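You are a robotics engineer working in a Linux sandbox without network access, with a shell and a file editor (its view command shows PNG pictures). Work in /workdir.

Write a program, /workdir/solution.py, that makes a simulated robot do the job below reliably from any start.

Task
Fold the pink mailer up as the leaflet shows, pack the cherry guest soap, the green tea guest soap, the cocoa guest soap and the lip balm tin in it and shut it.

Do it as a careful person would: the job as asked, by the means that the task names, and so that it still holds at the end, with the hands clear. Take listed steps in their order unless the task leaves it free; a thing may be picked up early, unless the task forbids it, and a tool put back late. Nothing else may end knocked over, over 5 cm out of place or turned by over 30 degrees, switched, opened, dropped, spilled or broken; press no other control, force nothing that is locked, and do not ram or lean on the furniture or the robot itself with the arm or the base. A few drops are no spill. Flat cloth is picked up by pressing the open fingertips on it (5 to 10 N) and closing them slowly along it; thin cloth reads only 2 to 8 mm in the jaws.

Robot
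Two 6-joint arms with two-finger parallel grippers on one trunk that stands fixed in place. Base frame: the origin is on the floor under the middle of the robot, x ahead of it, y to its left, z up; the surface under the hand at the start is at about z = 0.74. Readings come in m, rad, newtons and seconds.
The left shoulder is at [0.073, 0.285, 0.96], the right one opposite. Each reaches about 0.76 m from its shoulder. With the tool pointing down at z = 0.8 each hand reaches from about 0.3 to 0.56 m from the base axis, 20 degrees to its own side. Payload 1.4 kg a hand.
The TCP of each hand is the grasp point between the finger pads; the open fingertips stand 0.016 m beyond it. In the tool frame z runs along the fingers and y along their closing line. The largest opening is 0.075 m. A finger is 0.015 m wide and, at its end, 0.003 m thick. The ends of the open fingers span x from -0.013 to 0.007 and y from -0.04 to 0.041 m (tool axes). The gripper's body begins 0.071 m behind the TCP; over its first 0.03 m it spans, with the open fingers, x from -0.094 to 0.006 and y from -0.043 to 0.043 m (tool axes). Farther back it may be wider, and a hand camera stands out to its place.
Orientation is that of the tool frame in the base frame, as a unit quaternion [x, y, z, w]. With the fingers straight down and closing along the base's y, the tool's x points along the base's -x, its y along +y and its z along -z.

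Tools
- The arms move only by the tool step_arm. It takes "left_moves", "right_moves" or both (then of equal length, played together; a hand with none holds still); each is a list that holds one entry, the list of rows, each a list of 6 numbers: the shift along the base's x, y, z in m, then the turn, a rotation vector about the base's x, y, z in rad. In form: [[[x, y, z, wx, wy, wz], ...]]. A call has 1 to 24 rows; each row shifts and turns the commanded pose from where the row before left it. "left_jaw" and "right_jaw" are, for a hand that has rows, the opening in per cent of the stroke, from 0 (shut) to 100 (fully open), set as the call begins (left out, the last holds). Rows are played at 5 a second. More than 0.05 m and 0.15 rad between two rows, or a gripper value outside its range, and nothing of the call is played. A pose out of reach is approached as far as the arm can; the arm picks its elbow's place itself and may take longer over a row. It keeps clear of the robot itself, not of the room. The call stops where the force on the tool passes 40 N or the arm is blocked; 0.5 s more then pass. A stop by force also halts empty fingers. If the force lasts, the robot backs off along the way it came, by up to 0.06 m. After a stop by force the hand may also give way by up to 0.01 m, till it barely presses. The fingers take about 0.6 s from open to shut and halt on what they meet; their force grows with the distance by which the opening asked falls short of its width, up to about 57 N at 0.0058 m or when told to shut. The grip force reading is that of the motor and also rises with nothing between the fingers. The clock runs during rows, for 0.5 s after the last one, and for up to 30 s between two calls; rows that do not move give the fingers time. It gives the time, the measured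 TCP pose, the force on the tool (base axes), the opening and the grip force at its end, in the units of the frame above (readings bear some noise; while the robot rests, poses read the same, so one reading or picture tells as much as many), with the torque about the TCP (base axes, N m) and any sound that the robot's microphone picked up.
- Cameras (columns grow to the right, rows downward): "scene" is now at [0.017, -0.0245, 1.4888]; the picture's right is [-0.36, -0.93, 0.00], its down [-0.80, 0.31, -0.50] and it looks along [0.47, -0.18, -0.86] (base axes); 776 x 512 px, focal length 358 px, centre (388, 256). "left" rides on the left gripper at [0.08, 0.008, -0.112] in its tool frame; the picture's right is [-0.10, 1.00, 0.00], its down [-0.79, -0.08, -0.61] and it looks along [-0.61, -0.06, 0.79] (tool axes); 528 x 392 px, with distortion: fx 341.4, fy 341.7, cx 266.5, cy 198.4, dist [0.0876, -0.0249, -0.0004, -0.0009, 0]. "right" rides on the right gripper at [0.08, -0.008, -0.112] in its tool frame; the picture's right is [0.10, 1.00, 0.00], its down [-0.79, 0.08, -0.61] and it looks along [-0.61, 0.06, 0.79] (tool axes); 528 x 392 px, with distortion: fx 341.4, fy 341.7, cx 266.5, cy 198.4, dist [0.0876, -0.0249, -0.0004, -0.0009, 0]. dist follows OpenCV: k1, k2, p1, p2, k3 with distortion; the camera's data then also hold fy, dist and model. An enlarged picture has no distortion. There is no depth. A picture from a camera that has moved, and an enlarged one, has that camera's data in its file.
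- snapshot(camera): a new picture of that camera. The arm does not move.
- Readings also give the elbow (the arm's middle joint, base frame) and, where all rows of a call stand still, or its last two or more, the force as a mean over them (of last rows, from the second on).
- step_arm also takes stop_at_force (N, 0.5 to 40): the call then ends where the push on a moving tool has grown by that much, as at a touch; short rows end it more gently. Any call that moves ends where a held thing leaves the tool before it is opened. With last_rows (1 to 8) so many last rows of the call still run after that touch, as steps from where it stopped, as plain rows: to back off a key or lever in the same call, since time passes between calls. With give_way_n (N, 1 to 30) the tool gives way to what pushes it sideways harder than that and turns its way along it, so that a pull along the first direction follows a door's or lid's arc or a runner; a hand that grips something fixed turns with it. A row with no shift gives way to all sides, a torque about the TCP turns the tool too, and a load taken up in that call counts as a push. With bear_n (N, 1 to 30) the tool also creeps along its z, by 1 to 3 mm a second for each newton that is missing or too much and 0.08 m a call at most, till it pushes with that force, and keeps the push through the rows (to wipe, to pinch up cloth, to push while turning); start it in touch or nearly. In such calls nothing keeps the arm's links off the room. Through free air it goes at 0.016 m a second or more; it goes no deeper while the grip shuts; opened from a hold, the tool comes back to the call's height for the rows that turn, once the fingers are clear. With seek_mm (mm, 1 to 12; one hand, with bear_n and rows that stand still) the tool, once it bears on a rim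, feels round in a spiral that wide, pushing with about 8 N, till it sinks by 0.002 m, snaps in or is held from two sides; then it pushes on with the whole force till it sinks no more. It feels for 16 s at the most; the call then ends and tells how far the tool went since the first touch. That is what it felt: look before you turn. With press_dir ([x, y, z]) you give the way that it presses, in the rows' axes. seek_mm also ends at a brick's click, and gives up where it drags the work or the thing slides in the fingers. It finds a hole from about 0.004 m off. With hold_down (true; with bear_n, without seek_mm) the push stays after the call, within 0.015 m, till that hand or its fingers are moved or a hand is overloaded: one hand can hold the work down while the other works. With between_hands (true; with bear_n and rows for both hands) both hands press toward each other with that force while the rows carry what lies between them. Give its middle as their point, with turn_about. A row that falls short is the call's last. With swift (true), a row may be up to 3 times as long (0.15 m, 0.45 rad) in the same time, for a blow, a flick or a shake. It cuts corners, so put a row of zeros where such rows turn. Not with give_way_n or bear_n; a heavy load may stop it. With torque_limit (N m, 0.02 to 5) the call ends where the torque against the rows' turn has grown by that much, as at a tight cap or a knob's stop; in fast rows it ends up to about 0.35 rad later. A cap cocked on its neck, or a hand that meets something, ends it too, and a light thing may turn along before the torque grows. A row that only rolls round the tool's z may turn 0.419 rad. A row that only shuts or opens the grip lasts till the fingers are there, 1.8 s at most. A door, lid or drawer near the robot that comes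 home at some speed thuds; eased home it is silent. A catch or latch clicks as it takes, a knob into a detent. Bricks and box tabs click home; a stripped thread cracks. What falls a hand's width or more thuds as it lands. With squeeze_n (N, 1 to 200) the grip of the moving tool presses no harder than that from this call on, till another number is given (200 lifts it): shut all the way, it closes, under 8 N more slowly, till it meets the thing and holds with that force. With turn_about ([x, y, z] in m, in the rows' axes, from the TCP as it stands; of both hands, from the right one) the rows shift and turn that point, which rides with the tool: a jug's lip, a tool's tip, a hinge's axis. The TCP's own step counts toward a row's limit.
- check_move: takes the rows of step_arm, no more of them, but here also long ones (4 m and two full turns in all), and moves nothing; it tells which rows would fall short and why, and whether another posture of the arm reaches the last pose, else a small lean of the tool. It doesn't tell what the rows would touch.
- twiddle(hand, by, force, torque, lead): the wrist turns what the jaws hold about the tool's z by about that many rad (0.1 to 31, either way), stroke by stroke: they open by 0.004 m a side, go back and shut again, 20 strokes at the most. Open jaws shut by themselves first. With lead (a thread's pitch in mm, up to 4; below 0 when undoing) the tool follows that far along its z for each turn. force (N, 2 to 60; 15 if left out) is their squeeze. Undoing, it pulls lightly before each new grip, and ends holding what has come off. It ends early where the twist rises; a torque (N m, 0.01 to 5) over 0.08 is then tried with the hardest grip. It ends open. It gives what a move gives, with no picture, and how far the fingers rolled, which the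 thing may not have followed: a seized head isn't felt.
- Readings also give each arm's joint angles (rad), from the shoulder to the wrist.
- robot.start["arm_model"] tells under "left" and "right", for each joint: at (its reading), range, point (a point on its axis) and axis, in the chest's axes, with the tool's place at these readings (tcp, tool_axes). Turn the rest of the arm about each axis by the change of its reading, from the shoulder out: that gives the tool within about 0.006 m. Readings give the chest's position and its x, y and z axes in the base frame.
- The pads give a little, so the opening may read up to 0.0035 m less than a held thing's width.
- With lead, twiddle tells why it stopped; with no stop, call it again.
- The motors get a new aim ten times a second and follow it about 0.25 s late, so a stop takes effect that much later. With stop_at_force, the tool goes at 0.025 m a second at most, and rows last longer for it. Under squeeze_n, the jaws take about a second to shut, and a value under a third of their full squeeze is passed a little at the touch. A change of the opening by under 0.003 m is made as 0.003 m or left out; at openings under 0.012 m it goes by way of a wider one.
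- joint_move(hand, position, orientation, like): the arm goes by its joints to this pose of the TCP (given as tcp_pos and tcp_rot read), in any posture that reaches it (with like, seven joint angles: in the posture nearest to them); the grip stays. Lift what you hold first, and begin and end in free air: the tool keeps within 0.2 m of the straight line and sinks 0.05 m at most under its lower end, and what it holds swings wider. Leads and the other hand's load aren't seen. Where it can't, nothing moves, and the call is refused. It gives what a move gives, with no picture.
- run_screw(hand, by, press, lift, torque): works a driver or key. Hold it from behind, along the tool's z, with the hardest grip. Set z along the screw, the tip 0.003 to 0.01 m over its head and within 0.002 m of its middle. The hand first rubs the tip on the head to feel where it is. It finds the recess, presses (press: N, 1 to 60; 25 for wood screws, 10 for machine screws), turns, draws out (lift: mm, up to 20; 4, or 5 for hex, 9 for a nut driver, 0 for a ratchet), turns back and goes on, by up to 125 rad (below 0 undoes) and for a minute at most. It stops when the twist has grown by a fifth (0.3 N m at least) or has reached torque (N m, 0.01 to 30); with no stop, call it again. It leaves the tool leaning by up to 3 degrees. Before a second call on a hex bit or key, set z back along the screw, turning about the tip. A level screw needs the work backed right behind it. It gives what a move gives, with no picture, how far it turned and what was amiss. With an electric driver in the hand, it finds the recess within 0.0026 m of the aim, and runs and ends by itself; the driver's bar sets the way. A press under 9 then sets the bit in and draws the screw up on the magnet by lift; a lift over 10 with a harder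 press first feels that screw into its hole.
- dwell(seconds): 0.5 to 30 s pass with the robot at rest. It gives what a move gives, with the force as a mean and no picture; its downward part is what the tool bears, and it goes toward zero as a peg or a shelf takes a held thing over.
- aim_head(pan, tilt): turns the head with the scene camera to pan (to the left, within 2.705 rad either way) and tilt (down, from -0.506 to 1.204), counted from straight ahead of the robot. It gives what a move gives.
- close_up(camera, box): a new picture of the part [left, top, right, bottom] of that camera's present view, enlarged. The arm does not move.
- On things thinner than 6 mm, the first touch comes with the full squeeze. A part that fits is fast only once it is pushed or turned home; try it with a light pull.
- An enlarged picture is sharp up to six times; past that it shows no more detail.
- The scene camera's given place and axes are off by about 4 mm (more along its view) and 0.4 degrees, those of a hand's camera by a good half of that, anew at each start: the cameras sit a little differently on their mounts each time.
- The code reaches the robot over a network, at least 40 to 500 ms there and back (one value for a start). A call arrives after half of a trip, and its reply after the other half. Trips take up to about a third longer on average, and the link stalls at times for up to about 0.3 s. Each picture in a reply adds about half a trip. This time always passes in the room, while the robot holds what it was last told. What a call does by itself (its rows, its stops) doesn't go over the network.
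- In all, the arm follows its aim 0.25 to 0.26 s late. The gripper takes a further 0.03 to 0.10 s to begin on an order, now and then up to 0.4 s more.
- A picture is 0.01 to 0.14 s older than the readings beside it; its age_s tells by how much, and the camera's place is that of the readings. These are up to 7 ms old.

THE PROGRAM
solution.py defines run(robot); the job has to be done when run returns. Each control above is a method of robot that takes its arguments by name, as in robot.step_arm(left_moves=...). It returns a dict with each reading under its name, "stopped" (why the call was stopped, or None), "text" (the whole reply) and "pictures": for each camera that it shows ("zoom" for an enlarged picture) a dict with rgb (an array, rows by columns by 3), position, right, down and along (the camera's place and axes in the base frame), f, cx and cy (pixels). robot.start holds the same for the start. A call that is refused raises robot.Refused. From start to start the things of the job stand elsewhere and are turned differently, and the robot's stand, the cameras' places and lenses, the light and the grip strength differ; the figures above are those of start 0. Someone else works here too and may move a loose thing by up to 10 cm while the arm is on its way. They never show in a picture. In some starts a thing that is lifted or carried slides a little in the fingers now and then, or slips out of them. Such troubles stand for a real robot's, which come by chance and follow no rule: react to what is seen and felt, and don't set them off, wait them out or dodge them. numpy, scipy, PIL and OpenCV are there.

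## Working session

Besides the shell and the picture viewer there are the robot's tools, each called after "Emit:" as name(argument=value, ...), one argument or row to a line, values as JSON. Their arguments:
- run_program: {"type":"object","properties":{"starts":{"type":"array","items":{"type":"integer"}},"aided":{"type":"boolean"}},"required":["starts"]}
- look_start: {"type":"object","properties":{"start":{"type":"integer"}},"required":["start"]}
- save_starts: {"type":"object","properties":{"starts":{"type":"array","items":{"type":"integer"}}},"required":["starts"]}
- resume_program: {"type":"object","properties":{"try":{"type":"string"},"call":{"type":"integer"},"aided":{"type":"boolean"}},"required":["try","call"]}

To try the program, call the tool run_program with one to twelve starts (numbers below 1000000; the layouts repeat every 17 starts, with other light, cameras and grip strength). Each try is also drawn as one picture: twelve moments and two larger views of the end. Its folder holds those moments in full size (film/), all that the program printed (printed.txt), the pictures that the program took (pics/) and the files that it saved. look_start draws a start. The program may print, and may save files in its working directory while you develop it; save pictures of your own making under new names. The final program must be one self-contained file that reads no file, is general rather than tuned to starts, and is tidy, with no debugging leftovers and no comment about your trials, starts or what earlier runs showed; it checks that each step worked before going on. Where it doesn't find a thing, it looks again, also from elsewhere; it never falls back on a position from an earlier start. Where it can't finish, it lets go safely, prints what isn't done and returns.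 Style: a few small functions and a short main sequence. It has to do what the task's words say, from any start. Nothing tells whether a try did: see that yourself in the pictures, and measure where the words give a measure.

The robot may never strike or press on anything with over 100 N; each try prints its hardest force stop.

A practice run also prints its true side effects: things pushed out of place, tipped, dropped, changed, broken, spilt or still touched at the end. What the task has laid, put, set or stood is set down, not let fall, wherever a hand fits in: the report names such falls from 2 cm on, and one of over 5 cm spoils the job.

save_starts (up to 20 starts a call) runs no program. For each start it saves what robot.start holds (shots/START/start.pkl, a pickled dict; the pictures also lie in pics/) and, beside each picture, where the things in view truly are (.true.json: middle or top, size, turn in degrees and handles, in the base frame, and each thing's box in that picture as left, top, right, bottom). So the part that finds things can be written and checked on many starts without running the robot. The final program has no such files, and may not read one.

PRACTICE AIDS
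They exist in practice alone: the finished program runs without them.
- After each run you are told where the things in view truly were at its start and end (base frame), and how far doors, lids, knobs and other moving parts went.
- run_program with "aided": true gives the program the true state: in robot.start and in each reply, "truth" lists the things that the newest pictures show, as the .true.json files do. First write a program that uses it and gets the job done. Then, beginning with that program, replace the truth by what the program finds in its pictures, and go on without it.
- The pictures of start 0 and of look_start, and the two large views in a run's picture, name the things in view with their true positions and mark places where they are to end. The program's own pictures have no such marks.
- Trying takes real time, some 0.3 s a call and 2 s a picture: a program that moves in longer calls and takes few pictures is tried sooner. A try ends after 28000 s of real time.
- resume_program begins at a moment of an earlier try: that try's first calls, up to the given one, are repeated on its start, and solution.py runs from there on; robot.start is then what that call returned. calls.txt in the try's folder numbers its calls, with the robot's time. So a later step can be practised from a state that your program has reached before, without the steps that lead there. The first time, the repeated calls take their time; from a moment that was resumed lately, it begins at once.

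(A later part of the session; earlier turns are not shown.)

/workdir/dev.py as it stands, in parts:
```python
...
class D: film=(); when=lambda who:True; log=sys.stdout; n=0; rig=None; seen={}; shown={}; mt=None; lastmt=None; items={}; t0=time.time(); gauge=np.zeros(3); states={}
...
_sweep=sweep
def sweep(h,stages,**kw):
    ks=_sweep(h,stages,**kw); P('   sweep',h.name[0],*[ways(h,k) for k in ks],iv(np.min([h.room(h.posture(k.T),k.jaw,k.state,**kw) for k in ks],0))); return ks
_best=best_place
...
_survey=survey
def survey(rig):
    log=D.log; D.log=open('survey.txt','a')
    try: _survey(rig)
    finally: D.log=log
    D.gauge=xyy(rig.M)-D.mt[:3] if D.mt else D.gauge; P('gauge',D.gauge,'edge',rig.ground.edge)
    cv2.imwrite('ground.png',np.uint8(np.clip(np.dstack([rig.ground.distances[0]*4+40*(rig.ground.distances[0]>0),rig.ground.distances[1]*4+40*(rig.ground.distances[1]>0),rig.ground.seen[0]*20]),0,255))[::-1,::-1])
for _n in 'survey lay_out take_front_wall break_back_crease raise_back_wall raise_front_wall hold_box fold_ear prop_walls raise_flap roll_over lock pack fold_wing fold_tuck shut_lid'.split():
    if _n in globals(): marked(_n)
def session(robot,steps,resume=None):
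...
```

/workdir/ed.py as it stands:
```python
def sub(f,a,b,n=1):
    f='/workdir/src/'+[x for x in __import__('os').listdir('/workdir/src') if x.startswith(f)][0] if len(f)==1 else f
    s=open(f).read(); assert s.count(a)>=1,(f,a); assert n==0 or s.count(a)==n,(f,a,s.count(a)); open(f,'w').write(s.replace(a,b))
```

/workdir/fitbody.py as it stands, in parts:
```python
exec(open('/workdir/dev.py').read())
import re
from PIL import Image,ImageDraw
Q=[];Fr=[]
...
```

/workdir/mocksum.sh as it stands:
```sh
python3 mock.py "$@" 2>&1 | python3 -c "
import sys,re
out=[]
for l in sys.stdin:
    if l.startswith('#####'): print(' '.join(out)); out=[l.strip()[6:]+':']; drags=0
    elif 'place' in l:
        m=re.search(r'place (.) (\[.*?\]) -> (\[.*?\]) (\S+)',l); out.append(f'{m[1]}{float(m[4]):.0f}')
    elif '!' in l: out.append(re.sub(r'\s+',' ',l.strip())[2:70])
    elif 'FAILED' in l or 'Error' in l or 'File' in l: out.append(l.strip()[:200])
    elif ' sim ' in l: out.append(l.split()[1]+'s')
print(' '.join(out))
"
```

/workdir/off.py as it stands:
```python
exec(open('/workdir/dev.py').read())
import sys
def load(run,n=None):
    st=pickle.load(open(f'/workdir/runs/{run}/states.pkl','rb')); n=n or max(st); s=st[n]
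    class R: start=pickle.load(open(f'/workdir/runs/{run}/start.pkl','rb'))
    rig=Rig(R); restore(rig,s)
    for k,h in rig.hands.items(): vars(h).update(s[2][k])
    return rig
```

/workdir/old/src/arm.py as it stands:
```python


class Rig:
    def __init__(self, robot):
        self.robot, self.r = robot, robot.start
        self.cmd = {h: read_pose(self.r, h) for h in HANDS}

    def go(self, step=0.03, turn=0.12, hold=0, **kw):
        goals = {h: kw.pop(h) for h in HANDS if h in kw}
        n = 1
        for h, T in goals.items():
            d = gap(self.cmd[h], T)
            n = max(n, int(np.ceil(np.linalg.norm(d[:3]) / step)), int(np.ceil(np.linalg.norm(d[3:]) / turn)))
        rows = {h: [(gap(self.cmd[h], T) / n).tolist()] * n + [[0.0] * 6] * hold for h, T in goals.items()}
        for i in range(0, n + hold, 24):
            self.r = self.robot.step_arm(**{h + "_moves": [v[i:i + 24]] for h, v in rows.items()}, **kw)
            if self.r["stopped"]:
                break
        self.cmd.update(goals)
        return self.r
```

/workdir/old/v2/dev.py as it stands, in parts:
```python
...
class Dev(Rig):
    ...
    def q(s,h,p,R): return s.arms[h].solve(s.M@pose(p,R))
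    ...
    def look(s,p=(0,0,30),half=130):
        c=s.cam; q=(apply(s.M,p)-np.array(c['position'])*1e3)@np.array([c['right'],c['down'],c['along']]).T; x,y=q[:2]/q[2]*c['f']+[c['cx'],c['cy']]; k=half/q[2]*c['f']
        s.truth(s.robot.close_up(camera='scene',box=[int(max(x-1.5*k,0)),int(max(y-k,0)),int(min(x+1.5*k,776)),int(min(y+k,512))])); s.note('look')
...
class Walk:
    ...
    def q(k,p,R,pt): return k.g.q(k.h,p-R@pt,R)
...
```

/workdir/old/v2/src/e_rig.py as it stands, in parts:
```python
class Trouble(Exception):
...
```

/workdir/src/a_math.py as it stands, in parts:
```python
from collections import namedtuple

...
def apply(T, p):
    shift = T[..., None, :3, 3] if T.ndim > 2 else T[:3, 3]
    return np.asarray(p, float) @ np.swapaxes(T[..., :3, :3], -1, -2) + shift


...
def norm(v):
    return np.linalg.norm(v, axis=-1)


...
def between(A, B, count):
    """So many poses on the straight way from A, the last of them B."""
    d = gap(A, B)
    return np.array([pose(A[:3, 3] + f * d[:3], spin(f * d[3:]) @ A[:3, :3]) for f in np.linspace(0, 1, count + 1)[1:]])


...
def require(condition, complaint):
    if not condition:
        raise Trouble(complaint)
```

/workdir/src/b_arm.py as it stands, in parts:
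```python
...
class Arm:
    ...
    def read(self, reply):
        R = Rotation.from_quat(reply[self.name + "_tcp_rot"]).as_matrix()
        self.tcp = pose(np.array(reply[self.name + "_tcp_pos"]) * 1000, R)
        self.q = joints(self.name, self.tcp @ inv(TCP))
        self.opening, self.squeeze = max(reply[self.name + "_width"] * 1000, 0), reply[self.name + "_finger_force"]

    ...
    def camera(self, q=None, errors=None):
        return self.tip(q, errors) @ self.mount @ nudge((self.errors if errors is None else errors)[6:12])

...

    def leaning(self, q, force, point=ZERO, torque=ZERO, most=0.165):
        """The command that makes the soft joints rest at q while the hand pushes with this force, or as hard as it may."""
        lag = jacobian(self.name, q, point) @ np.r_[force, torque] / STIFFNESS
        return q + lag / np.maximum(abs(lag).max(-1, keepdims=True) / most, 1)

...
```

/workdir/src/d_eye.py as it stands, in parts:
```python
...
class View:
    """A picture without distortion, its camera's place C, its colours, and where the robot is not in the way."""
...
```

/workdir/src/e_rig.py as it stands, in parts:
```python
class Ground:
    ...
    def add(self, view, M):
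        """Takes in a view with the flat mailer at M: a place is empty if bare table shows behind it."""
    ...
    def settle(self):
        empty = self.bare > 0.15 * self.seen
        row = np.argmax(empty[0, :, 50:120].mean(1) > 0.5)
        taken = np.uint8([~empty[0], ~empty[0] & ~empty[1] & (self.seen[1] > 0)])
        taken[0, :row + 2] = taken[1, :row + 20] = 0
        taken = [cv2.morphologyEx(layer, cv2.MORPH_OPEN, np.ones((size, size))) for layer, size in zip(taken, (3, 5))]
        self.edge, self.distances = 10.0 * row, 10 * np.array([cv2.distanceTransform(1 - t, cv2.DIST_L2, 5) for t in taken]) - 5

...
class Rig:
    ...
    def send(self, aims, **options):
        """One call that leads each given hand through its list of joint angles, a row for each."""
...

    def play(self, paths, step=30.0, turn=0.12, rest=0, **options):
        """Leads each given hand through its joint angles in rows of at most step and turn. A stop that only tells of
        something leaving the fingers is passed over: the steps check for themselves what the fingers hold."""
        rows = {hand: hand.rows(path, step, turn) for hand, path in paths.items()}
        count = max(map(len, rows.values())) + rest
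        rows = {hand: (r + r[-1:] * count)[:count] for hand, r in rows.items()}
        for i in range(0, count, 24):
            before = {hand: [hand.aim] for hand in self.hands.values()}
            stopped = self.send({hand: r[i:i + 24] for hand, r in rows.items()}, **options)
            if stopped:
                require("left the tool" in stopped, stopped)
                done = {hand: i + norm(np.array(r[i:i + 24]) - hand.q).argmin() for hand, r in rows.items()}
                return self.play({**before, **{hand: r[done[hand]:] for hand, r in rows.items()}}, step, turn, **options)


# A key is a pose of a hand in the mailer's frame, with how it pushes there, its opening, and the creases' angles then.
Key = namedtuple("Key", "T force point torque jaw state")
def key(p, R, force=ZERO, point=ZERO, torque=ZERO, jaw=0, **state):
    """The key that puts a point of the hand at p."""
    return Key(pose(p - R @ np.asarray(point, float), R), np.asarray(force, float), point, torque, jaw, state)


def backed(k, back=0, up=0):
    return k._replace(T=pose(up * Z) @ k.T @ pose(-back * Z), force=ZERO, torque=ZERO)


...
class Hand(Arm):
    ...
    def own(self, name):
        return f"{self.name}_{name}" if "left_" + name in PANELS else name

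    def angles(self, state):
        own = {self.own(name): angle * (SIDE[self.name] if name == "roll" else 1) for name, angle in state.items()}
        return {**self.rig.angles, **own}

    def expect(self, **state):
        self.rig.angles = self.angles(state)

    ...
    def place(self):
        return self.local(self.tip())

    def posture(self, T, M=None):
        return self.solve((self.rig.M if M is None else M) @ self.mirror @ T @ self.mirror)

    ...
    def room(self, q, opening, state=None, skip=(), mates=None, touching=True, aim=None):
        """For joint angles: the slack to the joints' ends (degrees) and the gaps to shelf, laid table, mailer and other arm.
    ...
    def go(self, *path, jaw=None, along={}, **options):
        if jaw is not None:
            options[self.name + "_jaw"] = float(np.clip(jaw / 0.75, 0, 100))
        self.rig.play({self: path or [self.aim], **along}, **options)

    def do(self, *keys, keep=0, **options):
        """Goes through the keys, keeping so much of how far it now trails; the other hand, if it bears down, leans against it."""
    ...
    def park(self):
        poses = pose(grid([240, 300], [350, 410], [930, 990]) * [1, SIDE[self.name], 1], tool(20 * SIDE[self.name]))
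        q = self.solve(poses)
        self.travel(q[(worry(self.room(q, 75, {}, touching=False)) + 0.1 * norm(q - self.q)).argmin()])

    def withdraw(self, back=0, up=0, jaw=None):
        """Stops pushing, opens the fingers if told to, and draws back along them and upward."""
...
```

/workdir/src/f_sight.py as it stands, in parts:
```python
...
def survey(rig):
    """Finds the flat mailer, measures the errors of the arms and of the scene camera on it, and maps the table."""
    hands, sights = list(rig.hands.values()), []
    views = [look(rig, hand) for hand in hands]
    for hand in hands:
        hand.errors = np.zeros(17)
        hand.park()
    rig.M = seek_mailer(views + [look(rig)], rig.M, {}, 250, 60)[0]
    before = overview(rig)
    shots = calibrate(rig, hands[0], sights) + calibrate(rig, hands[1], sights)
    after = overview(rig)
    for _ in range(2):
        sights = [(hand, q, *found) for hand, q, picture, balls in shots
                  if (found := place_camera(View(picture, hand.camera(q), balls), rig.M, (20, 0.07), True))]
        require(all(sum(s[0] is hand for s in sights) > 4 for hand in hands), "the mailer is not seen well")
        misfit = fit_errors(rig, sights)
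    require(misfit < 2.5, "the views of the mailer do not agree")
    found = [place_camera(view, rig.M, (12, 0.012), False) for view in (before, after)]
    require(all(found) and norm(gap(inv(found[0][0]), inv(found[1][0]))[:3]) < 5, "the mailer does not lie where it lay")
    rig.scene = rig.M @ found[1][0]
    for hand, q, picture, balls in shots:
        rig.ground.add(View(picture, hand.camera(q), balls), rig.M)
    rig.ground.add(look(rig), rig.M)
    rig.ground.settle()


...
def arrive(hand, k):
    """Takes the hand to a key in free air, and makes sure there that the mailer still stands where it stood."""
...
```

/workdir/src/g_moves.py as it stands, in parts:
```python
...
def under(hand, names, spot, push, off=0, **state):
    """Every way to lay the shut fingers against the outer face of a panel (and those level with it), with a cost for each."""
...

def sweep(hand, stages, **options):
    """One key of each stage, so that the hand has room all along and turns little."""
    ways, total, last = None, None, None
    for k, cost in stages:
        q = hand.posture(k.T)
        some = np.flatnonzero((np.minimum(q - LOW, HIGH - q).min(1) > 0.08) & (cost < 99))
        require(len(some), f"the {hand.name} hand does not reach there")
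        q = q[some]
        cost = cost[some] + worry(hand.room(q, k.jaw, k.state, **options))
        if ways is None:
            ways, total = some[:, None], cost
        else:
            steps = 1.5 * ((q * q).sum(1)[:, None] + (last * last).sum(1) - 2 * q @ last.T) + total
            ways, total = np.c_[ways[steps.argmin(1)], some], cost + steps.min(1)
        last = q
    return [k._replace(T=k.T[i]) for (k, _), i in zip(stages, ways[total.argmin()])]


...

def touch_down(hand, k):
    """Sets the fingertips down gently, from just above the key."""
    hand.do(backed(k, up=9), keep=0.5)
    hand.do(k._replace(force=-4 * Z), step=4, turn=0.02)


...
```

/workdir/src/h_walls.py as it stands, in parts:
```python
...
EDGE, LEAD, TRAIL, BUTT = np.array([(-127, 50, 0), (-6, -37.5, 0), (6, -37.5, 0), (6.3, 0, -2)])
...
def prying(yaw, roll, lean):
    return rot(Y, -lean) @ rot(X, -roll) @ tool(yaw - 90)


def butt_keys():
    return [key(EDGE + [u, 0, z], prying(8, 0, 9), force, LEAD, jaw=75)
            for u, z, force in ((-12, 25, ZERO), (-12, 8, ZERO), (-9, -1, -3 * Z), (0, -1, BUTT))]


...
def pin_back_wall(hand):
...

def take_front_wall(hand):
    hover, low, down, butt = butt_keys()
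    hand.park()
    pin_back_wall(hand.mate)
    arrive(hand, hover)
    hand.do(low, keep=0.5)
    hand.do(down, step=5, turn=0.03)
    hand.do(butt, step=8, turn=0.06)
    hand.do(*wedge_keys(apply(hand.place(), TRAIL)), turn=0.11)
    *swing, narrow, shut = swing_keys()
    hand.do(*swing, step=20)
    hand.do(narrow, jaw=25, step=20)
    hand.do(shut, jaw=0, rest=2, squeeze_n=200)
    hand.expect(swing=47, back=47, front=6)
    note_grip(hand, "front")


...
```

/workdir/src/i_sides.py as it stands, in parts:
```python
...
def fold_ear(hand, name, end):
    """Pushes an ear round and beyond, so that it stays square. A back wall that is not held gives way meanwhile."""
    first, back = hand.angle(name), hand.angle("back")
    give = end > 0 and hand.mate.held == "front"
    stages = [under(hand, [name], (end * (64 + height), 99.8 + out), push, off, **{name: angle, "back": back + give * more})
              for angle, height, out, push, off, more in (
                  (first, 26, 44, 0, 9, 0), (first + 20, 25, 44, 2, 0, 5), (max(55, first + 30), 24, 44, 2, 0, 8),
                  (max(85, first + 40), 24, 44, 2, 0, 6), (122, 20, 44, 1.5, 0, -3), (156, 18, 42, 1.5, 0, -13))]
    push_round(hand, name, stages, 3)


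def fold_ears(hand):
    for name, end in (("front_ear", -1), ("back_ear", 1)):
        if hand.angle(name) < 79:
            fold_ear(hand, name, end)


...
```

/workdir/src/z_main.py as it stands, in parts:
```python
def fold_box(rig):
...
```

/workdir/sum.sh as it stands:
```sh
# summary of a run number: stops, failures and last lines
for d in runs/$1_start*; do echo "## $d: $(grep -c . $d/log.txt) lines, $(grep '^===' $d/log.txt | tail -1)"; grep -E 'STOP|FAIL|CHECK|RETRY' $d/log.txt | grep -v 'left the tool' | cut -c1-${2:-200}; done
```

```bash
cd /workdir && grep -v STOPPED runs/136_start1/log.txt | cut -c1-220 | head -50
```

```text
73  r[-86 39 21]P[-1 -0 -8]w2.3/53 F=47 B=14 M[463 48 22 0]
      12 {} lag [-0.1  2.7  1.9  8.9 -0.4  2.2] [0.9, -0.8, 7.3] [0.22, -0.31, 0.04]
74  r[-84 39 23]P[-0 -0 -4]w2.3/53 
      4 {} lag [ 0.   1.   0.5  4.4 -0.3  1.1] [-0.3, 1.1, 0.7] [0.15, -0.35, -0.06]
75  r[-77 37 30]P[0 0 0]w2.3/53 F=41 M[469 52 22 4] STOP stopped in row 6 (right hand): the arm was blocked; the commanded pose is now the measured one
clock: 107.9
left_tcp_pos: [0.3016, 0.4069, 0.942]
left_tcp_rot: [-0.168, 0.986, -0.017, 0.007]
left_force: [0.1, 0.9, 0.0]
left_moment: [0.02, -0.03, 0.03]
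left_width: 0.0
left_finger_force: 35.3
left_joint angles: [-0.426, 0.145, 0.0, 1.82, 1.173, 1.534, -0.086]
left_elbow: [0.1129, 0.324, 1.2211]
right_tcp_pos: [0.4019, -0.0347, 0.7684]
right_tcp_rot: [0.8, -0.453, 0.027, -0.394]
right_force: [-0.2, -0.2, -0.3]
right_moment: [0.15, -0.19, 0.0]
right_width: 0.0023
right_finger_force: 53.0
right_joint angles: [0.668, 0.583, 0.0, 2.388, -0.614, 1.34, -1.347]
right_elbow: [0.19, -0.197, 1.18]
right joints allow a turn about the tool's z of: [3.491, -0.698]
chest position: [-0.0, 0.0001, 0.96]
chest axes: [[1.0, 0.0, 0.0], [0.0, 1.0, 0.0], [0.0, 0.0, 1.0]]
stops so far: 1
stopped in row 6 (right hand): the arm was blocked; the commanded pose is now the measured one
      12 {'step': 8, 'turn': 0.03} lag [0. 0. 0. 0. 0. 0.] [-0.2, -0.2, -0.3] [0.15, -0.19, 0.0]
76  r[-83 39 22]P[-2 0 -1]w2.3/53 F=47 M[464 48 22 0]
      4 {} lag [ 0.1  1.   1.1  3.5 -0.3  1. ] [-3.6, -2.3, 6.1] [0.14, -0.48, -0.07]
77  r[-85 39 21]P[-2 0 -5]w2.3/53 
      8 {} lag [-0.1  2.2  1.9  6.7 -0.3  1.8] [-3.8, -3.8, 11.3] [0.27, -0.48, 0.1]
78  r[-85 41 20]P[-2 0 -6]w2.3/53 
      12 {} lag [ 0.2  2.6  2.3  8.2 -0.3  2.1] [-5.1, -2.2, 12.6] [0.26, -0.6, -0.07]
79  r[-83 39 22]P[-3 0 -1]w2.3/53 
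      4 {} lag [ 0.1  1.   1.2  3.2 -0.4  1. ] [-3.7, -1.9, 5.8] [0.13, -0.45, -0.12]
80  r[-85 40 20]P[-3 0 -6]w2.3/53 
      12 {'rest': 3} lag [ 0.1  2.7  2.4  8.  -0.4  2.2] [-4.3, -3.7, 13.2] [0.3, -0.59, 0.02]
81  r[-84 38 23]P[-2 0 -1]w2.3/53 
      4 {} lag [-0.1  1.   1.2  3.1 -0.4  0.9] [-0.8, -1.6, 2.9] [0.17, -0.45, -0.02]
=== 81 END t=114 real=143
```

```bash
cd /workdir && cat > /tmp/t.py <<'EOF'
exec(open('/workdir/off.py').read())
rig=load('133_start10',154); h=rig.hands['left']; print({k:round(v) for k,v in rig.angles.items() if abs(v)>2})
def push_round(hand,name,stages,seconds):
    t=time.time(); keys=sweep(hand,[(backed(stages[0][0],35),stages[0][1]),*stages]); print(time.time()-t)
    for a,b in zip(keys,keys[1:]):
        Ts=between(a.T,b.T,4); print(a.T[:3,3],a.T[:3,0],np.degrees(h.posture(a.T)).round(),[round(float(h.room(h.posture(T),0,a.state,skip=[name])[3])) for T in Ts])
fold_ear(h,'back_ear',1)
EOF
python3 /tmp/t.py
```

```text
{'front': 87, 'back': 89, 'left_front_ear': 87, 'right_front_ear': 90, 'right_back_ear': 90}
=== 0 fold_ear left t=0 real=0
   sweep l 50>-100 50>-100 50>-100 60>-100 40>-80 40>-80 40>-60 [30 165 21 11 55]
0.3455662727355957
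[ 86.4 170.1  49.6] [-0.7  0.5 -0.4] [ 18.  62.  61.  45. -49. -17.] [54, 51, 46, 40]
[ 81.7 143.7  27.1] [-0.7  0.5 -0.4] [ 21.  64.  62.  39. -49. -12.] [36, 31, 28, 25]
[ 56.2 143.5  26.7] [-0.7  0.5 -0.4] [ 22.  58.  74.  31. -48. -11.] [24, 21, 18, 15]
[ 30.8 128.2  26.3] [-0.8  0.4 -0.5] [ 22.  56.  87.  14. -58.  -5.] [-10, -19, -15, 11]
[ 21.4 110.3  26.6] [ 0.   0.8 -0.6] [ 36.  39. 105.   2. -26. -40.] [13, 11, 11, 11]
[23.9 81.8 22.5] [ 0.3  0.8 -0.6] [ 40.  42. 103.   1. -24. -51.] [11, 13, 13, 15]
```

```bash
cd /workdir && python3 - <<'EOF'
from ed import sub
sub('b','most=0.165','most=0.15')
s=open('src/e_rig.py').read()
a=s.index('    def play('); b=s.index('# A key is')
s=s[:a]+'''    def play(self, paths, step=30.0, turn=0.12, rest=0, patience=3, **options):
        """Leads each given hand through its joint angles in rows of at most step and turn. It goes on after a stop that only
        tells of something leaving the fingers, and more lightly after a block: the steps check for themselves what they did."""
        rows = {hand: hand.rows(path, step, turn) for hand, path in paths.items()}
        count = max(map(len, rows.values())) + rest
        rows = {hand: np.array((r + r[-1:] * count)[:count]) for hand, r in rows.items()}
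        for i in range(0, count, 24):
            left = {hand: np.array([hand.aim]) for hand in self.hands.values()}
            stopped = self.send({hand: r[i:i + 24] for hand, r in rows.items()}, **options)
            if stopped:
                row = re.search(r"row (\\d+).*(left the tool|blocked)", stopped)
                require(row and patience, stopped)
                left.update({hand: r[min(i + int(row[1]), count) - 1:] for hand, r in rows.items()})
                eased = {hand: r - 0.15 * (r[0] - hand.q) * (row[2] == "blocked" and f"({hand.name}" in stopped) for hand, r in left.items()}
                return self.play(eased, step, turn, 0, patience - 1, **options)


'''+s[b:]
s=s.replace('self.rig.play({self: path or [self.aim], **along}','self.rig.play({self: path or [self.aim], **along}')
open('src/e_rig.py','w').write(s)
sub('a','from collections import namedtuple','import re\nfrom collections import namedtuple')
# sweep
sub('g','''def sweep(hand, stages, **options):
    """One key of each stage, so that the hand has room all along and turns little."""''','''def sweep(hand, stages, most=180, **options):
    """One key of each stage, so that the hand has room all along and turns little, and by most degrees at a time."""''')
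sub('g','''        q = q[some]
''','''        q, R = q[some], k.T[some, :3, :3].reshape(-1, 9)
''')
sub('g','''            steps = 1.5 * ((q * q).sum(1)[:, None] + (last * last).sum(1) - 2 * q @ last.T) + total
''','''            steps = 1.5 * ((q * q).sum(1)[:, None] + (last[0] ** 2).sum(1) - 2 * q @ last[0].T) + total
            steps += 50 * (R @ last[1].T < 1 + 2 * np.cos(np.radians(most)))
''')
sub('g','        last = q\n','        last = q, R\n')
s=open('src/g_moves.py').read()
a=s.index('def push_round'); b=s.index('def touch_down')
s=s[:a]+'''def push_round(hand, name, table, seconds, follower="lid"):
    """Folds a small flap by pushing from behind, holds it so that the crease sets, and goes back the same way.
    The table has rows of its angle, the spot on it, the force, the distance from it, and the angle of a crease that gives way."""
    table = np.array(table, float)
    table = np.insert(table, range(1, len(table)), (table[1:] + table[:-1]) / 2, 0)
    stages = [under(hand, [name], spot, push, off, **{name: angle, follower: other}) for angle, *spot, push, off, other in table]
    keys = sweep(hand, [(backed(stages[0][0], 35), stages[0][1]), *stages], 23)
    arrive(hand, keys[0])
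    hand.do(*keys[1:], step=20, rest=5 * seconds)
    require(norm(hand.push()) < 9, f"the {hand.own(name)} does not fold")
    hand.do(*map(backed, keys[-2:4:-1]), backed(keys[5], 30, 35))
    hand.expect(**{name: 0.56 * table[-1, 0]})


'''+s[b:]
open('src/g_moves.py','w').write(s)
s=open('src/i_sides.py').read()
a=s.index('    stages = [under(hand, [name], (end'); b=s.index('def fold_ears')
s=s[:a]+'''    push_round(hand, name, [(angle, end * (64 + height), 99.8 + out, push, off, back + give * more)
                            for angle, height, out, push, off, more in (
        (first, 26, 44, 0, 9, 0), (first + 20, 25, 44, 2, 0, 5), (max(55, first + 30), 24, 44, 2, 0, 8),
        (max(85, first + 40), 24, 44, 2, 0, 6), (122, 20, 44, 1.5, 0, -3), (156, 18, 42, 1.5, 0, -13))], 3, "back")


'''+s[b:]
open('src/i_sides.py','w').write(s)
# entry
sub('h','''def butt_keys():
    return [key(EDGE + [u, 0, z], prying(8, 0, 9), force, LEAD, jaw=75)
            for u, z, force in ((-12, 25, ZERO), (-12, 8, ZERO), (-9, -1, -3 * Z), (0, -1, BUTT))]''','''def butt_keys(more=0):
    return [key(EDGE + [u, 0, z], prying(8, 0, 9), force, LEAD, jaw=75)
            for u, z, force in ((-14, 25, ZERO), (-14, 8, ZERO), (-11, -1, -(3 + more) * Z), (0, -1, BUTT + more * (X - Z)))]''')
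s=open('src/h_walls.py').read()
a=s.index('def take_front_wall'); b=s.index('    hand.do(*wedge_keys')
s=s[:a]+'''def butt(hand):
    """Slides a fingertip along the table against the front edge; pressing harder if it hops onto the card."""
    for more in (1, 2.5, 4):
        hover, low, down, against = butt_keys(more)
        arrive(hand, hover)
        hand.do(low, keep=0.5)
        hand.do(down, step=5, turn=0.03)
        hand.do(against, step=6, turn=0.04)
        if apply(hand.place(), LEAD)[0] < EDGE[0] + 16:
            return
        hand.withdraw(up=25)
    raise Trouble("the finger does not catch the front edge")


def take_front_wall(hand):
    hand.park()
    pin_back_wall(hand.mate)
    butt(hand)
'''+s[b:]
open('src/h_walls.py','w').write(s)
sub('f','''    for hand, q, picture, balls in shots:
        rig.ground.add(View(picture, hand.camera(q), balls), rig.M)
    rig.ground.add(look(rig), rig.M)
    rig.ground.settle()
''','''    views = [View(picture, hand.camera(q), balls) for hand, q, picture, balls in shots] + [look(rig)]
    for view in views:
        rig.ground.add(view, rig.M)
    rig.ground.settle()
    return views
''')
sub('dev.py','    try: _survey(rig)','    try: views=_survey(rig); pickle.dump((rig.M,D.items,[(v.picture,v.C,v.balls) for v in views]),open("survey.pkl","wb"))')
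sub('dev.py',"[::-1,::-1])\n","[::-1,::-1]); return views\n")
EOF
sed -i 's/^def push_round(hand,name,stages,seconds):/def arrive(h,k): raise SystemExit\ndef unused():/' /tmp/t.py; python3 /tmp/t.py; bash mocksum.sh 2 10 | cut -c1-200
cat > solution.py <<'EOF'
exec(open('/workdir/dev.py').read())
def steps(rig):
    survey(rig); fold_box(rig)
def run(robot): session(robot, steps)
EOF
```

```text
{'front': 87, 'back': 89, 'left_front_ear': 87, 'right_front_ear': 90, 'right_back_ear': 90}
=== 0 fold_ear left t=0 real=0

2: l2 r4 l2 r7 l1 r19 r1 r8 File "/workdir/mock.py", line 55, in <module> File "/workdir/src/z_main.py", line 10, in fold_box File "/workdir/src/i_sides.py", line 52, in fold_ears File "<string>", linTraceback (most recent call last):
  File "/tmp/t.py", line 8, in <module>
    fold_ear(h,'back_ear',1)
    ~~~~~~~~^^^^^^^^^^^^^^^^
  File "<string>", line 98, in g
  File "/workdir/src/i_sides.py", line 43, in fold_ear
    push_round(hand, name, [(angle, end * (64 + height), 99.8 + out, push, off, back + give * more)
    ~~~~~~~~~~^^^^^^^^^^^^^^^^^^^^^^^^^^^^^^^^^^^^^^^^^^^^^^^^^^^^^^^^^^^^^^^^^^^^^^^^^^^^^^^^^^^^^
                            for angle, height, out, push, off, more in (
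                            ^^^^^^^^^^^^^^^^^^^^^^^^^^^^^^^^^^^^^^^^^^^^
        (first, 26, 44, 0, 9, 0), (first + 20, 25, 44, 2, 0, 5), (max(55, first + 30), 24, 44, 2, 0, 8),
        ^^^^^^^^^^^^^^^^^^^^^^^^^^^^^^^^^^^^^^^^^^^^^^^^^^^^^^^^^^^^^^^^^^^^^^^^^^^^^^^^^^^^^^^^^^^^^^^^
        (max(85, first + 40), 24, 44, 2, 0, 6), (122, 20, 44, 1.5, 0, -3), (156, 18, 42, 1.5, 0, -13))], 3, "back")
        ^^^^^^^^^^^^^^^^^^^^^^^^^^^^^^^^^^^^^^^^^^^^^^^^^^^^^^^^^^^^^^^^^^^^^^^^^^^^^^^^^^^^^^^^^^^^^^^^^^^^^^^^^^^
  File "/workdir/src/g_moves.py", line 47, in push_round
    keys = sweep(hand, [(backed(stages[0][0], 35), stages[0][1]), *stages], 23)
TypeError: sweep() takes 2 positional arguments but 3 were given
```

Emit:
run_program(
  starts=[0,1,2,10],
  aided=true,
)

```text
start 0: the program ran to its end; ended at 158 s after 110 calls; force stops 0; side effects: mailer front is still touched; picture: runs/137_start0/film.png
truly, at the start (base frame, m): pink mailer middle [0.461, -0.183, 0.741], turned -96.0 degrees; cherry guest soap middle [0.39, 0.135, 0.757], turned -88.0 degrees; pink mailer inside top [0.465, -0.183, 0.743], turned -96.0 degrees; green tea guest soap middle [0.489, 0.139, 0.757], turned -88.0 degrees; cocoa guest soap middle [0.352, -0.506, 0.757], turned -110.0 degrees; lip balm tin middle [0.446, -0.54, 0.757], turned -110.0 degrees; pink mailer right front ear middle [0.354, -0.301, 0.741], turned to -0.0 degrees (shut 90.0, open 0.0); pink mailer left front ear middle [0.38, -0.045, 0.741], turned to -0.0 degrees (shut 90.0, open 0.0); pink mailer right wall top middle [0.444, -0.352, 0.741], turned to 0.0 degrees (shut 90.0, open 0.0); pink mailer right outer wall middle [0.448, -0.317, 0.741], turned to 0.0 degrees (shut 90.0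, open 0.0); pink mailer right inner wall middle [0.441, -0.386, 0.741], turned to 0.0 degrees (shut 90.0, open 0.0); pink mailer front wall middle [0.366, -0.173, 0.741], turned to 0.0 degrees (shut 90.0, open 0.0); order board middle [0.439, 0.137, 0.744], turned -88.0 degrees; pink mailer left wall top middle [0.478, -0.014, 0.741], turned to 0.0 degrees (shut 90.0, open 0.0); pink mailer left inner wall middle [0.481, 0.021, 0.741], turned to 0.0 degrees (shut 90.0, open 0.0); sample board middle [0.399, -0.523, 0.744], turned -110.0 degrees
truly, at the end (base frame, m): pink mailer middle [0.388, -0.181, 0.741], turned -87.0 degrees; cherry guest soap middle [0.39, 0.135, 0.757], turned -88.0 degrees; pink mailer inside top [0.392, -0.181, 0.743], turned -87.0 degrees; green tea guest soap middle [0.489, 0.139, 0.757], turned -88.0 degrees; cocoa guest soap middle [0.352, -0.506, 0.757], turned -110.0 degrees; lip balm tin middle [0.446, -0.54, 0.757], turned -110.0 degrees; pink mailer front wall middle [0.322, -0.184, 0.773], turned to 86.9 degrees (shut 90.0, open 0.0); pink mailer left front ear middle [0.316, -0.056, 0.772], turned to 0.1 degrees (shut 90.0, open 0.0); pink mailer left outer wall middle [0.381, -0.046, 0.742], turned to 0.0 degrees (shut 90.0, open 0.0); pink mailer back wall middle [0.458, -0.177, 0.773], turned to 79.1 degrees (shut 90.0, open 0.0); pink mailer left wall top middle [0.379, -0.011, 0.742], turned to 0.8 degrees (shut 90.0, open 0.0); pink mailer left back ear middle [0.451, -0.049, 0.771], turned to -0.6 degrees (shut 90.0, open 0.0); pink mailer right lid wing middle [0.48, -0.292, 0.866], turned to 1.1 degrees (shut 90.0, open 0.0); pink mailer left inner wall middle [0.377, 0.023, 0.743], turned to 1.0 degrees (shut 90.0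, open 0.0); pink mailer right front ear middle [0.329, -0.313, 0.772], turned to 0.0 degrees (shut 90.0, open 0.0); pink mailer lid middle [0.474, -0.177, 0.865], turned to 1.3 degrees (shut 90.0, open 0.0)
truly, parts that move: pink mailer right front ear turns from 90 (shut) to 0 (open) degrees: -0 at the start, -0 to -0 on the way, 0 at the end; pink mailer left front ear turns from 90 (shut) to 0 (open) degrees: -0 at the start, -0 to 0.2 on the way, 0.1 at the end; pink mailer right wall top turns from 90 (shut) to 0 (open) degrees: 0 at the start, 0 to 0 on the way, 0 at the end; pink mailer right outer wall turns from 90 (shut) to 0 (open) degrees: 0 at the start, 0 to 0.4 on the way, 0 at the end; pink mailer right inner wall turns from 90 (shut) to 0 (open) degrees: 0 at the start, 0 to 0 on the way, 0 at the end; pink mailer front wall turns from 90 (shut) to 0 (open) degrees: 0 at the start, 0 to 88.9 on the way, 86.9 at the end; pink mailer left wall top turns from 90 (shut) to 0 (open) degrees: 0 at the start, 0 to 3.2 on the way, 0.8 at the end; pink mailer left inner wall turns from 90 (shut) to 0 (open) degrees: 0 at the start, 0 to 1 on the way, 1 at the end

start 1: the program ran to its end; ended at 136 s after 94 calls; force stops 0; side effects: mailer front is still touched; picture: runs/137_start1/film.png
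truly, at the start (base frame, m): pink mailer middle [0.461, 0.047, 0.741], turned -68.0 degrees; cherry guest soap middle [0.43, 0.373, 0.757], turned -103.0 degrees; pink mailer inside top [0.465, 0.048, 0.743], turned -68.0 degrees; green tea guest soap middle [0.527, 0.349, 0.757], turned -103.0 degrees; cocoa guest soap middle [0.421, -0.3, 0.757], turned -90.0 degrees; lip balm tin middle [0.521, -0.3, 0.757], turned -90.0 degrees; pink mailer left inner wall middle [0.384, 0.236, 0.741], turned to 0.0 degrees (shut 90.0, open 0.0); pink mailer left wall top middle [0.397, 0.204, 0.741], turned to 0.0 degrees (shut 90.0, open 0.0); pink mailer left outer wall middle [0.41, 0.172, 0.741], turned to 0.0 degrees (shut 90.0, open 0.0); pink mailer front wall middle [0.373, 0.011, 0.741], turned to 0.0 degrees (shut 90.0, open 0.0); pink mailer right front ear middle [0.422, -0.108, 0.741], turned to -0.0 degrees (shut 90.0, open 0.0); pink mailer left front ear middle [0.325, 0.131, 0.741], turned to -0.0 degrees (shut 90.0, open 0.0); pink mailer left back ear middle [0.5, 0.201, 0.741], turned to 0.0 degrees (shut 90.0, open 0.0); order board middle [0.479, 0.361, 0.744], turned -103.0 degrees; pink mailer right outer wall middle [0.512, -0.078, 0.741], turned to 0.0 degrees (shut 90.0, open 0.0); pink mailer right wall top middle [0.525, -0.111, 0.741], turned to 0.0 degrees (shut 90.0, open 0.0)
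truly, at the end (base frame, m): pink mailer middle [0.421, 0.037, 0.741], turned -91.0 degrees; cherry guest soap middle [0.43, 0.373, 0.757], turned -103.0 degrees; pink mailer inside top [0.425, 0.037, 0.743], turned -91.0 degrees; green tea guest soap middle [0.527, 0.349, 0.757], turned -103.0 degrees; cocoa guest soap middle [0.421, -0.3, 0.757], turned -90.0 degrees; lip balm tin middle [0.521, -0.3, 0.757], turned -90.0 degrees; pink mailer front wall middle [0.355, 0.038, 0.773], turned to 86.4 degrees (shut 90.0, open 0.0); pink mailer right front ear middle [0.353, -0.09, 0.772], turned to -0.0 degrees (shut 90.0, open 0.0); pink mailer right outer wall middle [0.419, -0.098, 0.742], turned to 0.0 degrees (shut 90.0, open 0.0); pink mailer right wall top middle [0.418, -0.133, 0.742], turned to 0.8 degrees (shut 90.0, open 0.0); pink mailer back wall middle [0.516, 0.036, 0.751], turned to 16.9 degrees (shut 90.0, open 0.0); pink mailer right inner wall middle [0.418, -0.167, 0.743], turned to 1.0 degrees (shut 90.0, open 0.0); pink mailer left front ear middle [0.358, 0.167, 0.772], turned to -0.0 degrees (shut 90.0, open 0.0); pink mailer right back ear middle [0.512, -0.093, 0.751], turned to 0.7 degrees (shut 90.0, open 0.0); pink mailer left outer wall middle [0.424, 0.172, 0.742], turned to 0.0 degrees (shut 90.0, open 0.0); pink mailer left wall top middle [0.424, 0.207, 0.742], turned to 0.9 degrees (shut 90.0, open 0.0)
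truly, parts that move: pink mailer left inner wall turns from 90 (shut) to 0 (open) degrees: 0 at the start, -6.1 to 0.8 on the way, 0.8 at the end; pink mailer left wall top turns from 90 (shut) to 0 (open) degrees: 0 at the start, -6.7 to 1 on the way, 0.9 at the end; pink mailer left outer wall turns from 90 (shut) to 0 (open) degrees: 0 at the start, -9.2 to 0.5 on the way, 0 at the end; pink mailer front wall turns from 90 (shut) to 0 (open) degrees: 0 at the start, 0 to 88.3 on the way, 86.4 at the end; pink mailer right front ear turns from 90 (shut) to 0 (open) degrees: -0 at the start, -0 to -0 on the way, -0 at the end; pink mailer left front ear turns from 90 (shut) to 0 (open) degrees: -0 at the start, -0 to -0 on the way, -0 at the end; pink mailer left back ear turns from 90 (shut) to 0 (open) degrees: 0 at the start, 0 to 0 on the way, -0 at the end; pink mailer right outer wall turns from 90 (shut) to 0 (open) degrees: 0 at the start, 0 to 7.1 on the way, 0 at the end

start 2: the program ran to its end; ended at 202 s after 129 calls; force stops 0; side effects: mailer front is still touched; picture: runs/137_start2/film.png
truly, at the start (base frame, m): pink mailer middle [0.305, -0.045, 0.741], turned -108.0 degrees; cherry guest soap middle [0.33, 0.339, 0.757], turned -121.0 degrees; pink mailer inside top [0.308, -0.046, 0.743], turned -108.0 degrees; green tea guest soap middle [0.415, 0.287, 0.757], turned -121.0 degrees; cocoa guest soap middle [0.363, -0.349, 0.757], turned 130.0 degrees; lip balm tin middle [0.287, -0.413, 0.757], turned 130.0 degrees; pink mailer left wall top middle [0.356, 0.117, 0.741], turned to 0.0 degrees (shut 90.0, open 0.0); pink mailer left outer wall middle [0.345, 0.084, 0.741], turned to 0.0 degrees (shut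 90.0, open 0.0); pink mailer left inner wall middle [0.366, 0.15, 0.741], turned to 0.0 degrees (shut 90.0, open 0.0); pink mailer left front ear middle [0.254, 0.107, 0.741], turned to -0.0 degrees (shut 90.0, open 0.0); pink mailer right outer wall middle [0.264, -0.173, 0.741], turned to 0.0 degrees (shut 90.0, open 0.0); pink mailer left back ear middle [0.433, 0.049, 0.741], turned to 0.0 degrees (shut 90.0, open 0.0); pink mailer right wall top middle [0.253, -0.206, 0.741], turned to 0.0 degrees (shut 90.0, open 0.0); pink mailer right back ear middle [0.355, -0.196, 0.741], turned to 0.0 degrees (shut 90.0, open 0.0); pink mailer right inner wall middle [0.243, -0.239, 0.741], turned to 0.0 degrees (shut 90.0, open 0.0); pink mailer front wall middle [0.214, -0.016, 0.741], turned to 0.0 degrees (shut 90.0, open 0.0)
truly, at the end (base frame, m): pink mailer middle [0.376, -0.029, 0.741], turned -87.0 degrees; cherry guest soap middle [0.33, 0.339, 0.757], turned -121.0 degrees; pink mailer inside top [0.38, -0.028, 0.743], turned -87.0 degrees; green tea guest soap middle [0.415, 0.287, 0.757], turned -121.0 degrees; cocoa guest soap middle [0.364, -0.349, 0.757], turned 130.0 degrees; lip balm tin middle [0.287, -0.413, 0.757], turned 130.0 degrees; pink mailer front wall middle [0.31, -0.032, 0.773], turned to 86.6 degrees (shut 90.0, open 0.0); pink mailer left front ear middle [0.303, 0.096, 0.772], turned to 0.0 degrees (shut 90.0, open 0.0); pink mailer left outer wall middle [0.369, 0.106, 0.742], turned to 0.0 degrees (shut 90.0, open 0.0); pink mailer left wall top middle [0.367, 0.141, 0.742], turned to 1.0 degrees (shut 90.0, open 0.0); pink mailer right front ear middle [0.317, -0.161, 0.772], turned to 0.0 degrees (shut 90.0, open 0.0); pink mailer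 back wall middle [0.468, -0.024, 0.755], turned to 25.7 degrees (shut 90.0, open 0.0); pink mailer left inner wall middle [0.365, 0.175, 0.743], turned to 1.1 degrees (shut 90.0, open 0.0); pink mailer left back ear middle [0.46, 0.105, 0.755], turned to 0.9 degrees (shut 90.0, open 0.0); pink mailer right wall top middle [0.385, -0.198, 0.742], turned to 0.0 degrees (shut 90.0, open 0.0); pink mailer right inner wall middle [0.387, -0.232, 0.742], turned to -0.0 degrees (shut 90.0, open 0.0)
truly, parts that move: pink mailer left wall top turns from 90 (shut) to 0 (open) degrees: 0 at the start, 0 to 2.9 on the way, 1 at the end; pink mailer left outer wall turns from 90 (shut) to 0 (open) degrees: 0 at the start, 0 to 5.3 on the way, 0 at the end; pink mailer left inner wall turns from 90 (shut) to 0 (open) degrees: 0 at the start, 0 to 1.1 on the way, 1.1 at the end; pink mailer left front ear turns from 90 (shut) to 0 (open) degrees: -0 at the start, -0 to -0 on the way, 0 at the end; pink mailer right outer wall turns from 90 (shut) to 0 (open) degrees: 0 at the start, 0 to 0.5 on the way, 0 at the end; pink mailer left back ear turns from 90 (shut) to 0 (open) degrees: 0 at the start, 0 to 0.9 on the way, 0.9 at the end; pink mailer right wall top turns from 90 (shut) to 0 (open) degrees: 0 at the start, 0 to 0 on the way, 0 at the end; pink mailer right back ear turns from 90 (shut) to 0 (open) degrees: 0 at the start, 0 to 0 on the way, 0 at the end

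start 10: the program ran to its end; ended at 141 s after 96 calls; force stops 0; side effects: mailer front is still touched; picture: runs/137_start10/film.png
truly, at the start (base frame, m): pink mailer middle [0.471, -0.1, 0.741], turned -114.0 degrees; cherry guest soap middle [0.455, 0.191, 0.757], turned -63.0 degrees; pink mailer inside top [0.475, -0.101, 0.743], turned -114.0 degrees; green tea guest soap middle [0.544, 0.237, 0.757], turned -63.0 degrees; cocoa guest soap middle [0.421, -0.45, 0.757], turned -90.0 degrees; lip balm tin middle [0.521, -0.45, 0.757], turned -90.0 degrees; pink mailer right front ear middle [0.333, -0.18, 0.741], turned to -0.0 degrees (shut 90.0, open 0.0); pink mailer right outer wall middle [0.417, -0.223, 0.741], turned to 0.0 degrees (shut 90.0, open 0.0); pink mailer right wall top middle [0.403, -0.255, 0.741], turned to 0.0 degrees (shut 90.0, open 0.0); pink mailer right inner wall middle [0.39, -0.287, 0.741], turned to 0.0 degrees (shut 90.0, open 0.0); pink mailer front wall middle [0.384, -0.062, 0.741], turned to 0.0 degrees (shut 90.0, open 0.0); pink mailer right back ear middle [0.506, -0.255, 0.741], turned to 0.0 degrees (shut 90.0, open 0.0); pink mailer left front ear middle [0.436, 0.056, 0.741], turned to -0.0 degrees (shut 90.0, open 0.0); pink mailer back wall middle [0.559, -0.138, 0.741], turned to -0.0 degrees (shut 90.0, open 0.0); pink mailer right lid wing middle [0.6, -0.282, 0.741], turned to 0.0 degrees (shut 90.0, open 0.0); pink mailer left outer wall middle [0.525, 0.024, 0.741], turned to 0.0 degrees (shut 90.0, open 0.0)
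truly, at the end (base frame, m): pink mailer middle [0.41, -0.138, 0.741], turned -93.0 degrees; cherry guest soap middle [0.455, 0.191, 0.757], turned -63.0 degrees; pink mailer inside top [0.414, -0.138, 0.743], turned -93.0 degrees; green tea guest soap middle [0.544, 0.237, 0.757], turned -63.0 degrees; cocoa guest soap middle [0.421, -0.45, 0.757], turned -90.0 degrees; lip balm tin middle [0.521, -0.45, 0.757], turned -90.0 degrees; pink mailer front wall middle [0.344, -0.134, 0.773], turned to 85.7 degrees (shut 90.0, open 0.0); pink mailer left front ear middle [0.351, -0.006, 0.772], turned to -0.1 degrees (shut 90.0, open 0.0); pink mailer left outer wall middle [0.418, -0.003, 0.742], turned to 0.0 degrees (shut 90.0, open 0.0); pink mailer right lid wing middle [0.494, -0.259, 0.865], turned to 1.5 degrees (shut 90.0, open 0.0); pink mailer back wall middle [0.481, -0.142, 0.772], turned to 77.7 degrees (shut 90.0, open 0.0); pink mailer left wall top middle [0.42, 0.032, 0.742], turned to 0.8 degrees (shut 90.0, open 0.0); pink mailer left back ear middle [0.488, -0.014, 0.771], turned to -1.0 degrees (shut 90.0, open 0.0); pink mailer right front ear middle [0.336, -0.263, 0.772], turned to -1.3 degrees (shut 90.0, open 0.0); pink mailer left inner wall middle [0.422, 0.066, 0.743], turned to 0.9 degrees (shut 90.0, open 0.0); pink mailer lid middle [0.501, -0.143, 0.864], turned to -0.1 degrees (shut 90.0, open 0.0)
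truly, parts that move: pink mailer right front ear turns from 90 (shut) to 0 (open) degrees: -0 at the start, -1.3 to -0 on the way, -1.3 at the end; pink mailer right outer wall turns from 90 (shut) to 0 (open) degrees: 0 at the start, 0 to 27.9 on the way, 2 at the end; pink mailer right wall top turns from 90 (shut) to 0 (open) degrees: 0 at the start, 0 to 7.8 on the way, 0 at the end; pink mailer right inner wall turns from 90 (shut) to 0 (open) degrees: 0 at the start, 0 to 0 on the way, -0 at the end; pink mailer front wall turns from 90 (shut) to 0 (open) degrees: 0 at the start, 0 to 88.8 on the way, 85.7 at the end; pink mailer right back ear turns from 90 (shut) to 0 (open) degrees: 0 at the start, -6.8 to 0 on the way, -1.5 at the end; pink mailer left front ear turns from 90 (shut) to 0 (open) degrees: -0 at the start, -0.1 to -0 on the way, -0.1 at the end; pink mailer back wall turns from 90 (shut) to 0 (open) degrees: -0 at the start, -0 to 138.8 on the way, 77.7 at the end
```

```bash
cd /workdir; bash sum.sh 137
```

```text
## runs/137_start0: 78 lines, === 110 FAILED t=158 real=271
FAILED TypeError('sweep() takes 2 positional arguments but 3 were given') e * more)
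=== 110 FAILED t=158 real=271
## runs/137_start1: 61 lines, === 94 FAILED t=135 real=230
FAILED TypeError('sweep() takes 2 positional arguments but 3 were given') e * more)
=== 94 FAILED t=135 real=230
## runs/137_start10: 61 lines, === 96 FAILED t=140 real=252
FAILED TypeError('sweep() takes 2 positional arguments but 3 were given') e * more)
=== 96 FAILED t=140 real=252
## runs/137_start2: 90 lines, === 129 FAILED t=201 real=325
FAILED TypeError('sweep() takes 2 positional arguments but 3 were given') e * more)
=== 129 FAILED t=201 real=325
```

```bash
cd /workdir && sed -i 's/^def sweep(h,stages,\*\*kw):/def sweep(h,stages,*a,**kw):/; s/ks=_sweep(h,stages,\*\*kw)/ks=_sweep(h,stages,*a,**kw)/' dev.py; python3 /tmp/t.py | tail -1; for s in 1 2 10; do echo "# $s"; awk '/=== .* raise_back_wall/{f=1} /raise_front_wall/{f=0} f' runs/137_start$s/log.txt | grep -v -E '===|LAG' | cut -c1-170; done; grep -A14 take_front_wall/pin runs/137_start2/log.txt | grep -E 'butt|take_front' | cut -c1-120
```

```text
   sweep l 60>-80 60>-80 60>-80 60>-80 60>-80 60>-80 60>-80 60>-80 60>-80 60>-80 60>-60 70>-60 [23 122 14 8 99]
# 1
   place l [467 52 23] -> [467 52 23] 0.2 [21 237 40 99] [28 71 40 99] rim 49
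73 hold_box/press_down r[-84 42 21]P[-1 0 -8]w2.3/53 F=47 B=15 M[464 48 22 0]
76 track  439/0.79 moved [4 1 0] err [ 0.5 -0.4 -0. ] B14(15) 
   sweep l 70>-80 80>-80 80>-100 50>-120 40>-140 30>-160 30>-140 30>-120 [8 216 14 -1 99]
79 track  420/0.81 moved [-0 1 -0] err [ 0.3  0.2 -0.1]  
80 fold_box/raise_back_wall r[-86 49 60]P[-7 1 6]w2.3/53 F=27 ro=7 rt=2 M[468 46 22 15]
81 fold_box/raise_back_wall l[151 100 53]P[1 -4 -0] li=-6 lt=-7 lo=-9 L=-2 M[479 30 19 15]
82 raise_back_wall/press_down r[-89 53 21]P[4 -2 -13]w2.3/53 lt=1 lo=0 F=45 ro=1 M[472 34 19 0]
83 fold_box/raise_back_wall l[16 77 74]P[-1 0 -1] li=1
84 fold_box/raise_back_wall l[-15 75 44]P[-0 -0 -1] 
85 fold_box/raise_back_wall l[-15 75 45]P[-0 -0 -1] 
86 fold_box/raise_back_wall l[104 101 109]P[0 -0 1]  M[473 36 19 0]
# 2
   place r [388 -50 -33] -> [388 -50 -39] 0.7 [26 124 35 99] [17 58 40 99] rim 49
108 hold_box/shift l[-76 53 26]P[-1 -1 -2]w2.2/59 F=45 M[392 -56 -37 1]
109 hold_box/press_down l[-86 45 20]P[0 -1 -8]w2.2/59 F=47 M[389 -54 -38 0]
112 track  407/0.72 moved [2 2 2] err [-0.5  0.9 -0. ] B29(28) 
   sweep r 70>-100 70>-100 40>-140 40>-140 30>-160 30>-160 30>-140 30>-120 [18 125 16 -3 99]
115 track  397/0.78 moved [1 -1 -0] err [ 0.7 -0.2 -0.2]  
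116 fold_box/raise_back_wall l[-82 53 62]P[-5 1 4]w2.2/59 lt=3 lo=5 F=27 M[395 -54 -38 16]
117 fold_box/raise_back_wall r[151 92 57]P[1 -2 -0] L=0
118 raise_back_wall/press_down l[-87 50 21]P[4 -2 -12]w2.2/59 lt=1 lo=1 F=47 B=38 rw=4 M[399 -45 -35 1]
119 fold_box/raise_back_wall r[-7 73 46]P[-0 -0 -0] B=27 M[413 -35 -31 0]
120 fold_box/raise_back_wall r[-8 73 46]P[-0 -0 0] 
121 fold_box/raise_back_wall r[108 101 98]P[0 -0 1] rw=52
# 10
   place r [469 -97 -23] -> [469 -97 -23] 0.2 [15 243 62 99] [29 71 42 99] rim 31
75 hold_box/press_down l[-86 40 21]P[-2 0 -6]w2.2/54 
78 track  449/0.75 moved [4 3 1] err [-0.1 -0.3 -0.4] B29(28) 
   sweep r 80>-80 80>-80 80>-100 50>-120 30>-140 20>-160 20>-140 30>-120 [7 216 15 0 99]
81 track  360/0.81 moved [-0 -1 0] err [-0.2 -1.  -0.3]  
82 fold_box/raise_back_wall l[-88 45 61]P[-3 -0 2]w2.2/54 F=28 lo=5 lt=3 M[476 -98 -23 15]
83 fold_box/raise_back_wall r[149 97 50]P[2 -3 2] ro=4 L=0
84 raise_back_wall/press_down l[-89 40 23]P[4 -1 -11]w2.2/54 ro=28 rt=8 F=48 B=33 rw=2 lo=2 lt=1 M[477 -94 -22 2]
85 fold_box/raise_back_wall r[12 72 56]P[-3 -1 -3] ro=4 rt=0 rbe=-6 B=136 L=3 M[479 -92 -22 0]
86 fold_box/raise_back_wall r[8 72 53]P[-4 -2 -6] B=139 L=4
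87 fold_box/raise_back_wall r[7 72 53]P[-4 -2 -5] 
88 fold_box/raise_back_wall r[103 101 105]P[-0 1 2] ro=2 rbe=-2 B=79 lo=0 L=1
   choose r take_front_wall/pin_back_wall 0.1 30>-120 [41 230 29 25 72]
92 take_front_wall/pin_back_wall r[99 -28 4]P[0 0 -13] 
96 take_front_wall/butt l[-105 61 16]P[1 1 -2] 
97 take_front_wall/butt l[-108 62 5]P[1 0 -4] 
98 take_front_wall/butt l[-88 60 7]P[6 0 -2] 
99 fold_box/take_front_wall l[-89 55 32]P[-0 2 6] B=4 M[387 -56 -33 4]
100 fold_box/take_front_wall l[-64 50 95]P[-0 0 4] F=5 B=24 M[391 -59 -33 25]
101 fold_box/take_front_wall l[-40 42 118]P[2 -1 -0]w25.5/1 B=42 M[401 -65 -33 43]
102 fold_box/take_front_wall l[-41 41 117]P[3 -1 -1]w2.2/59 B=45 M[403 -67 -33 46]
```

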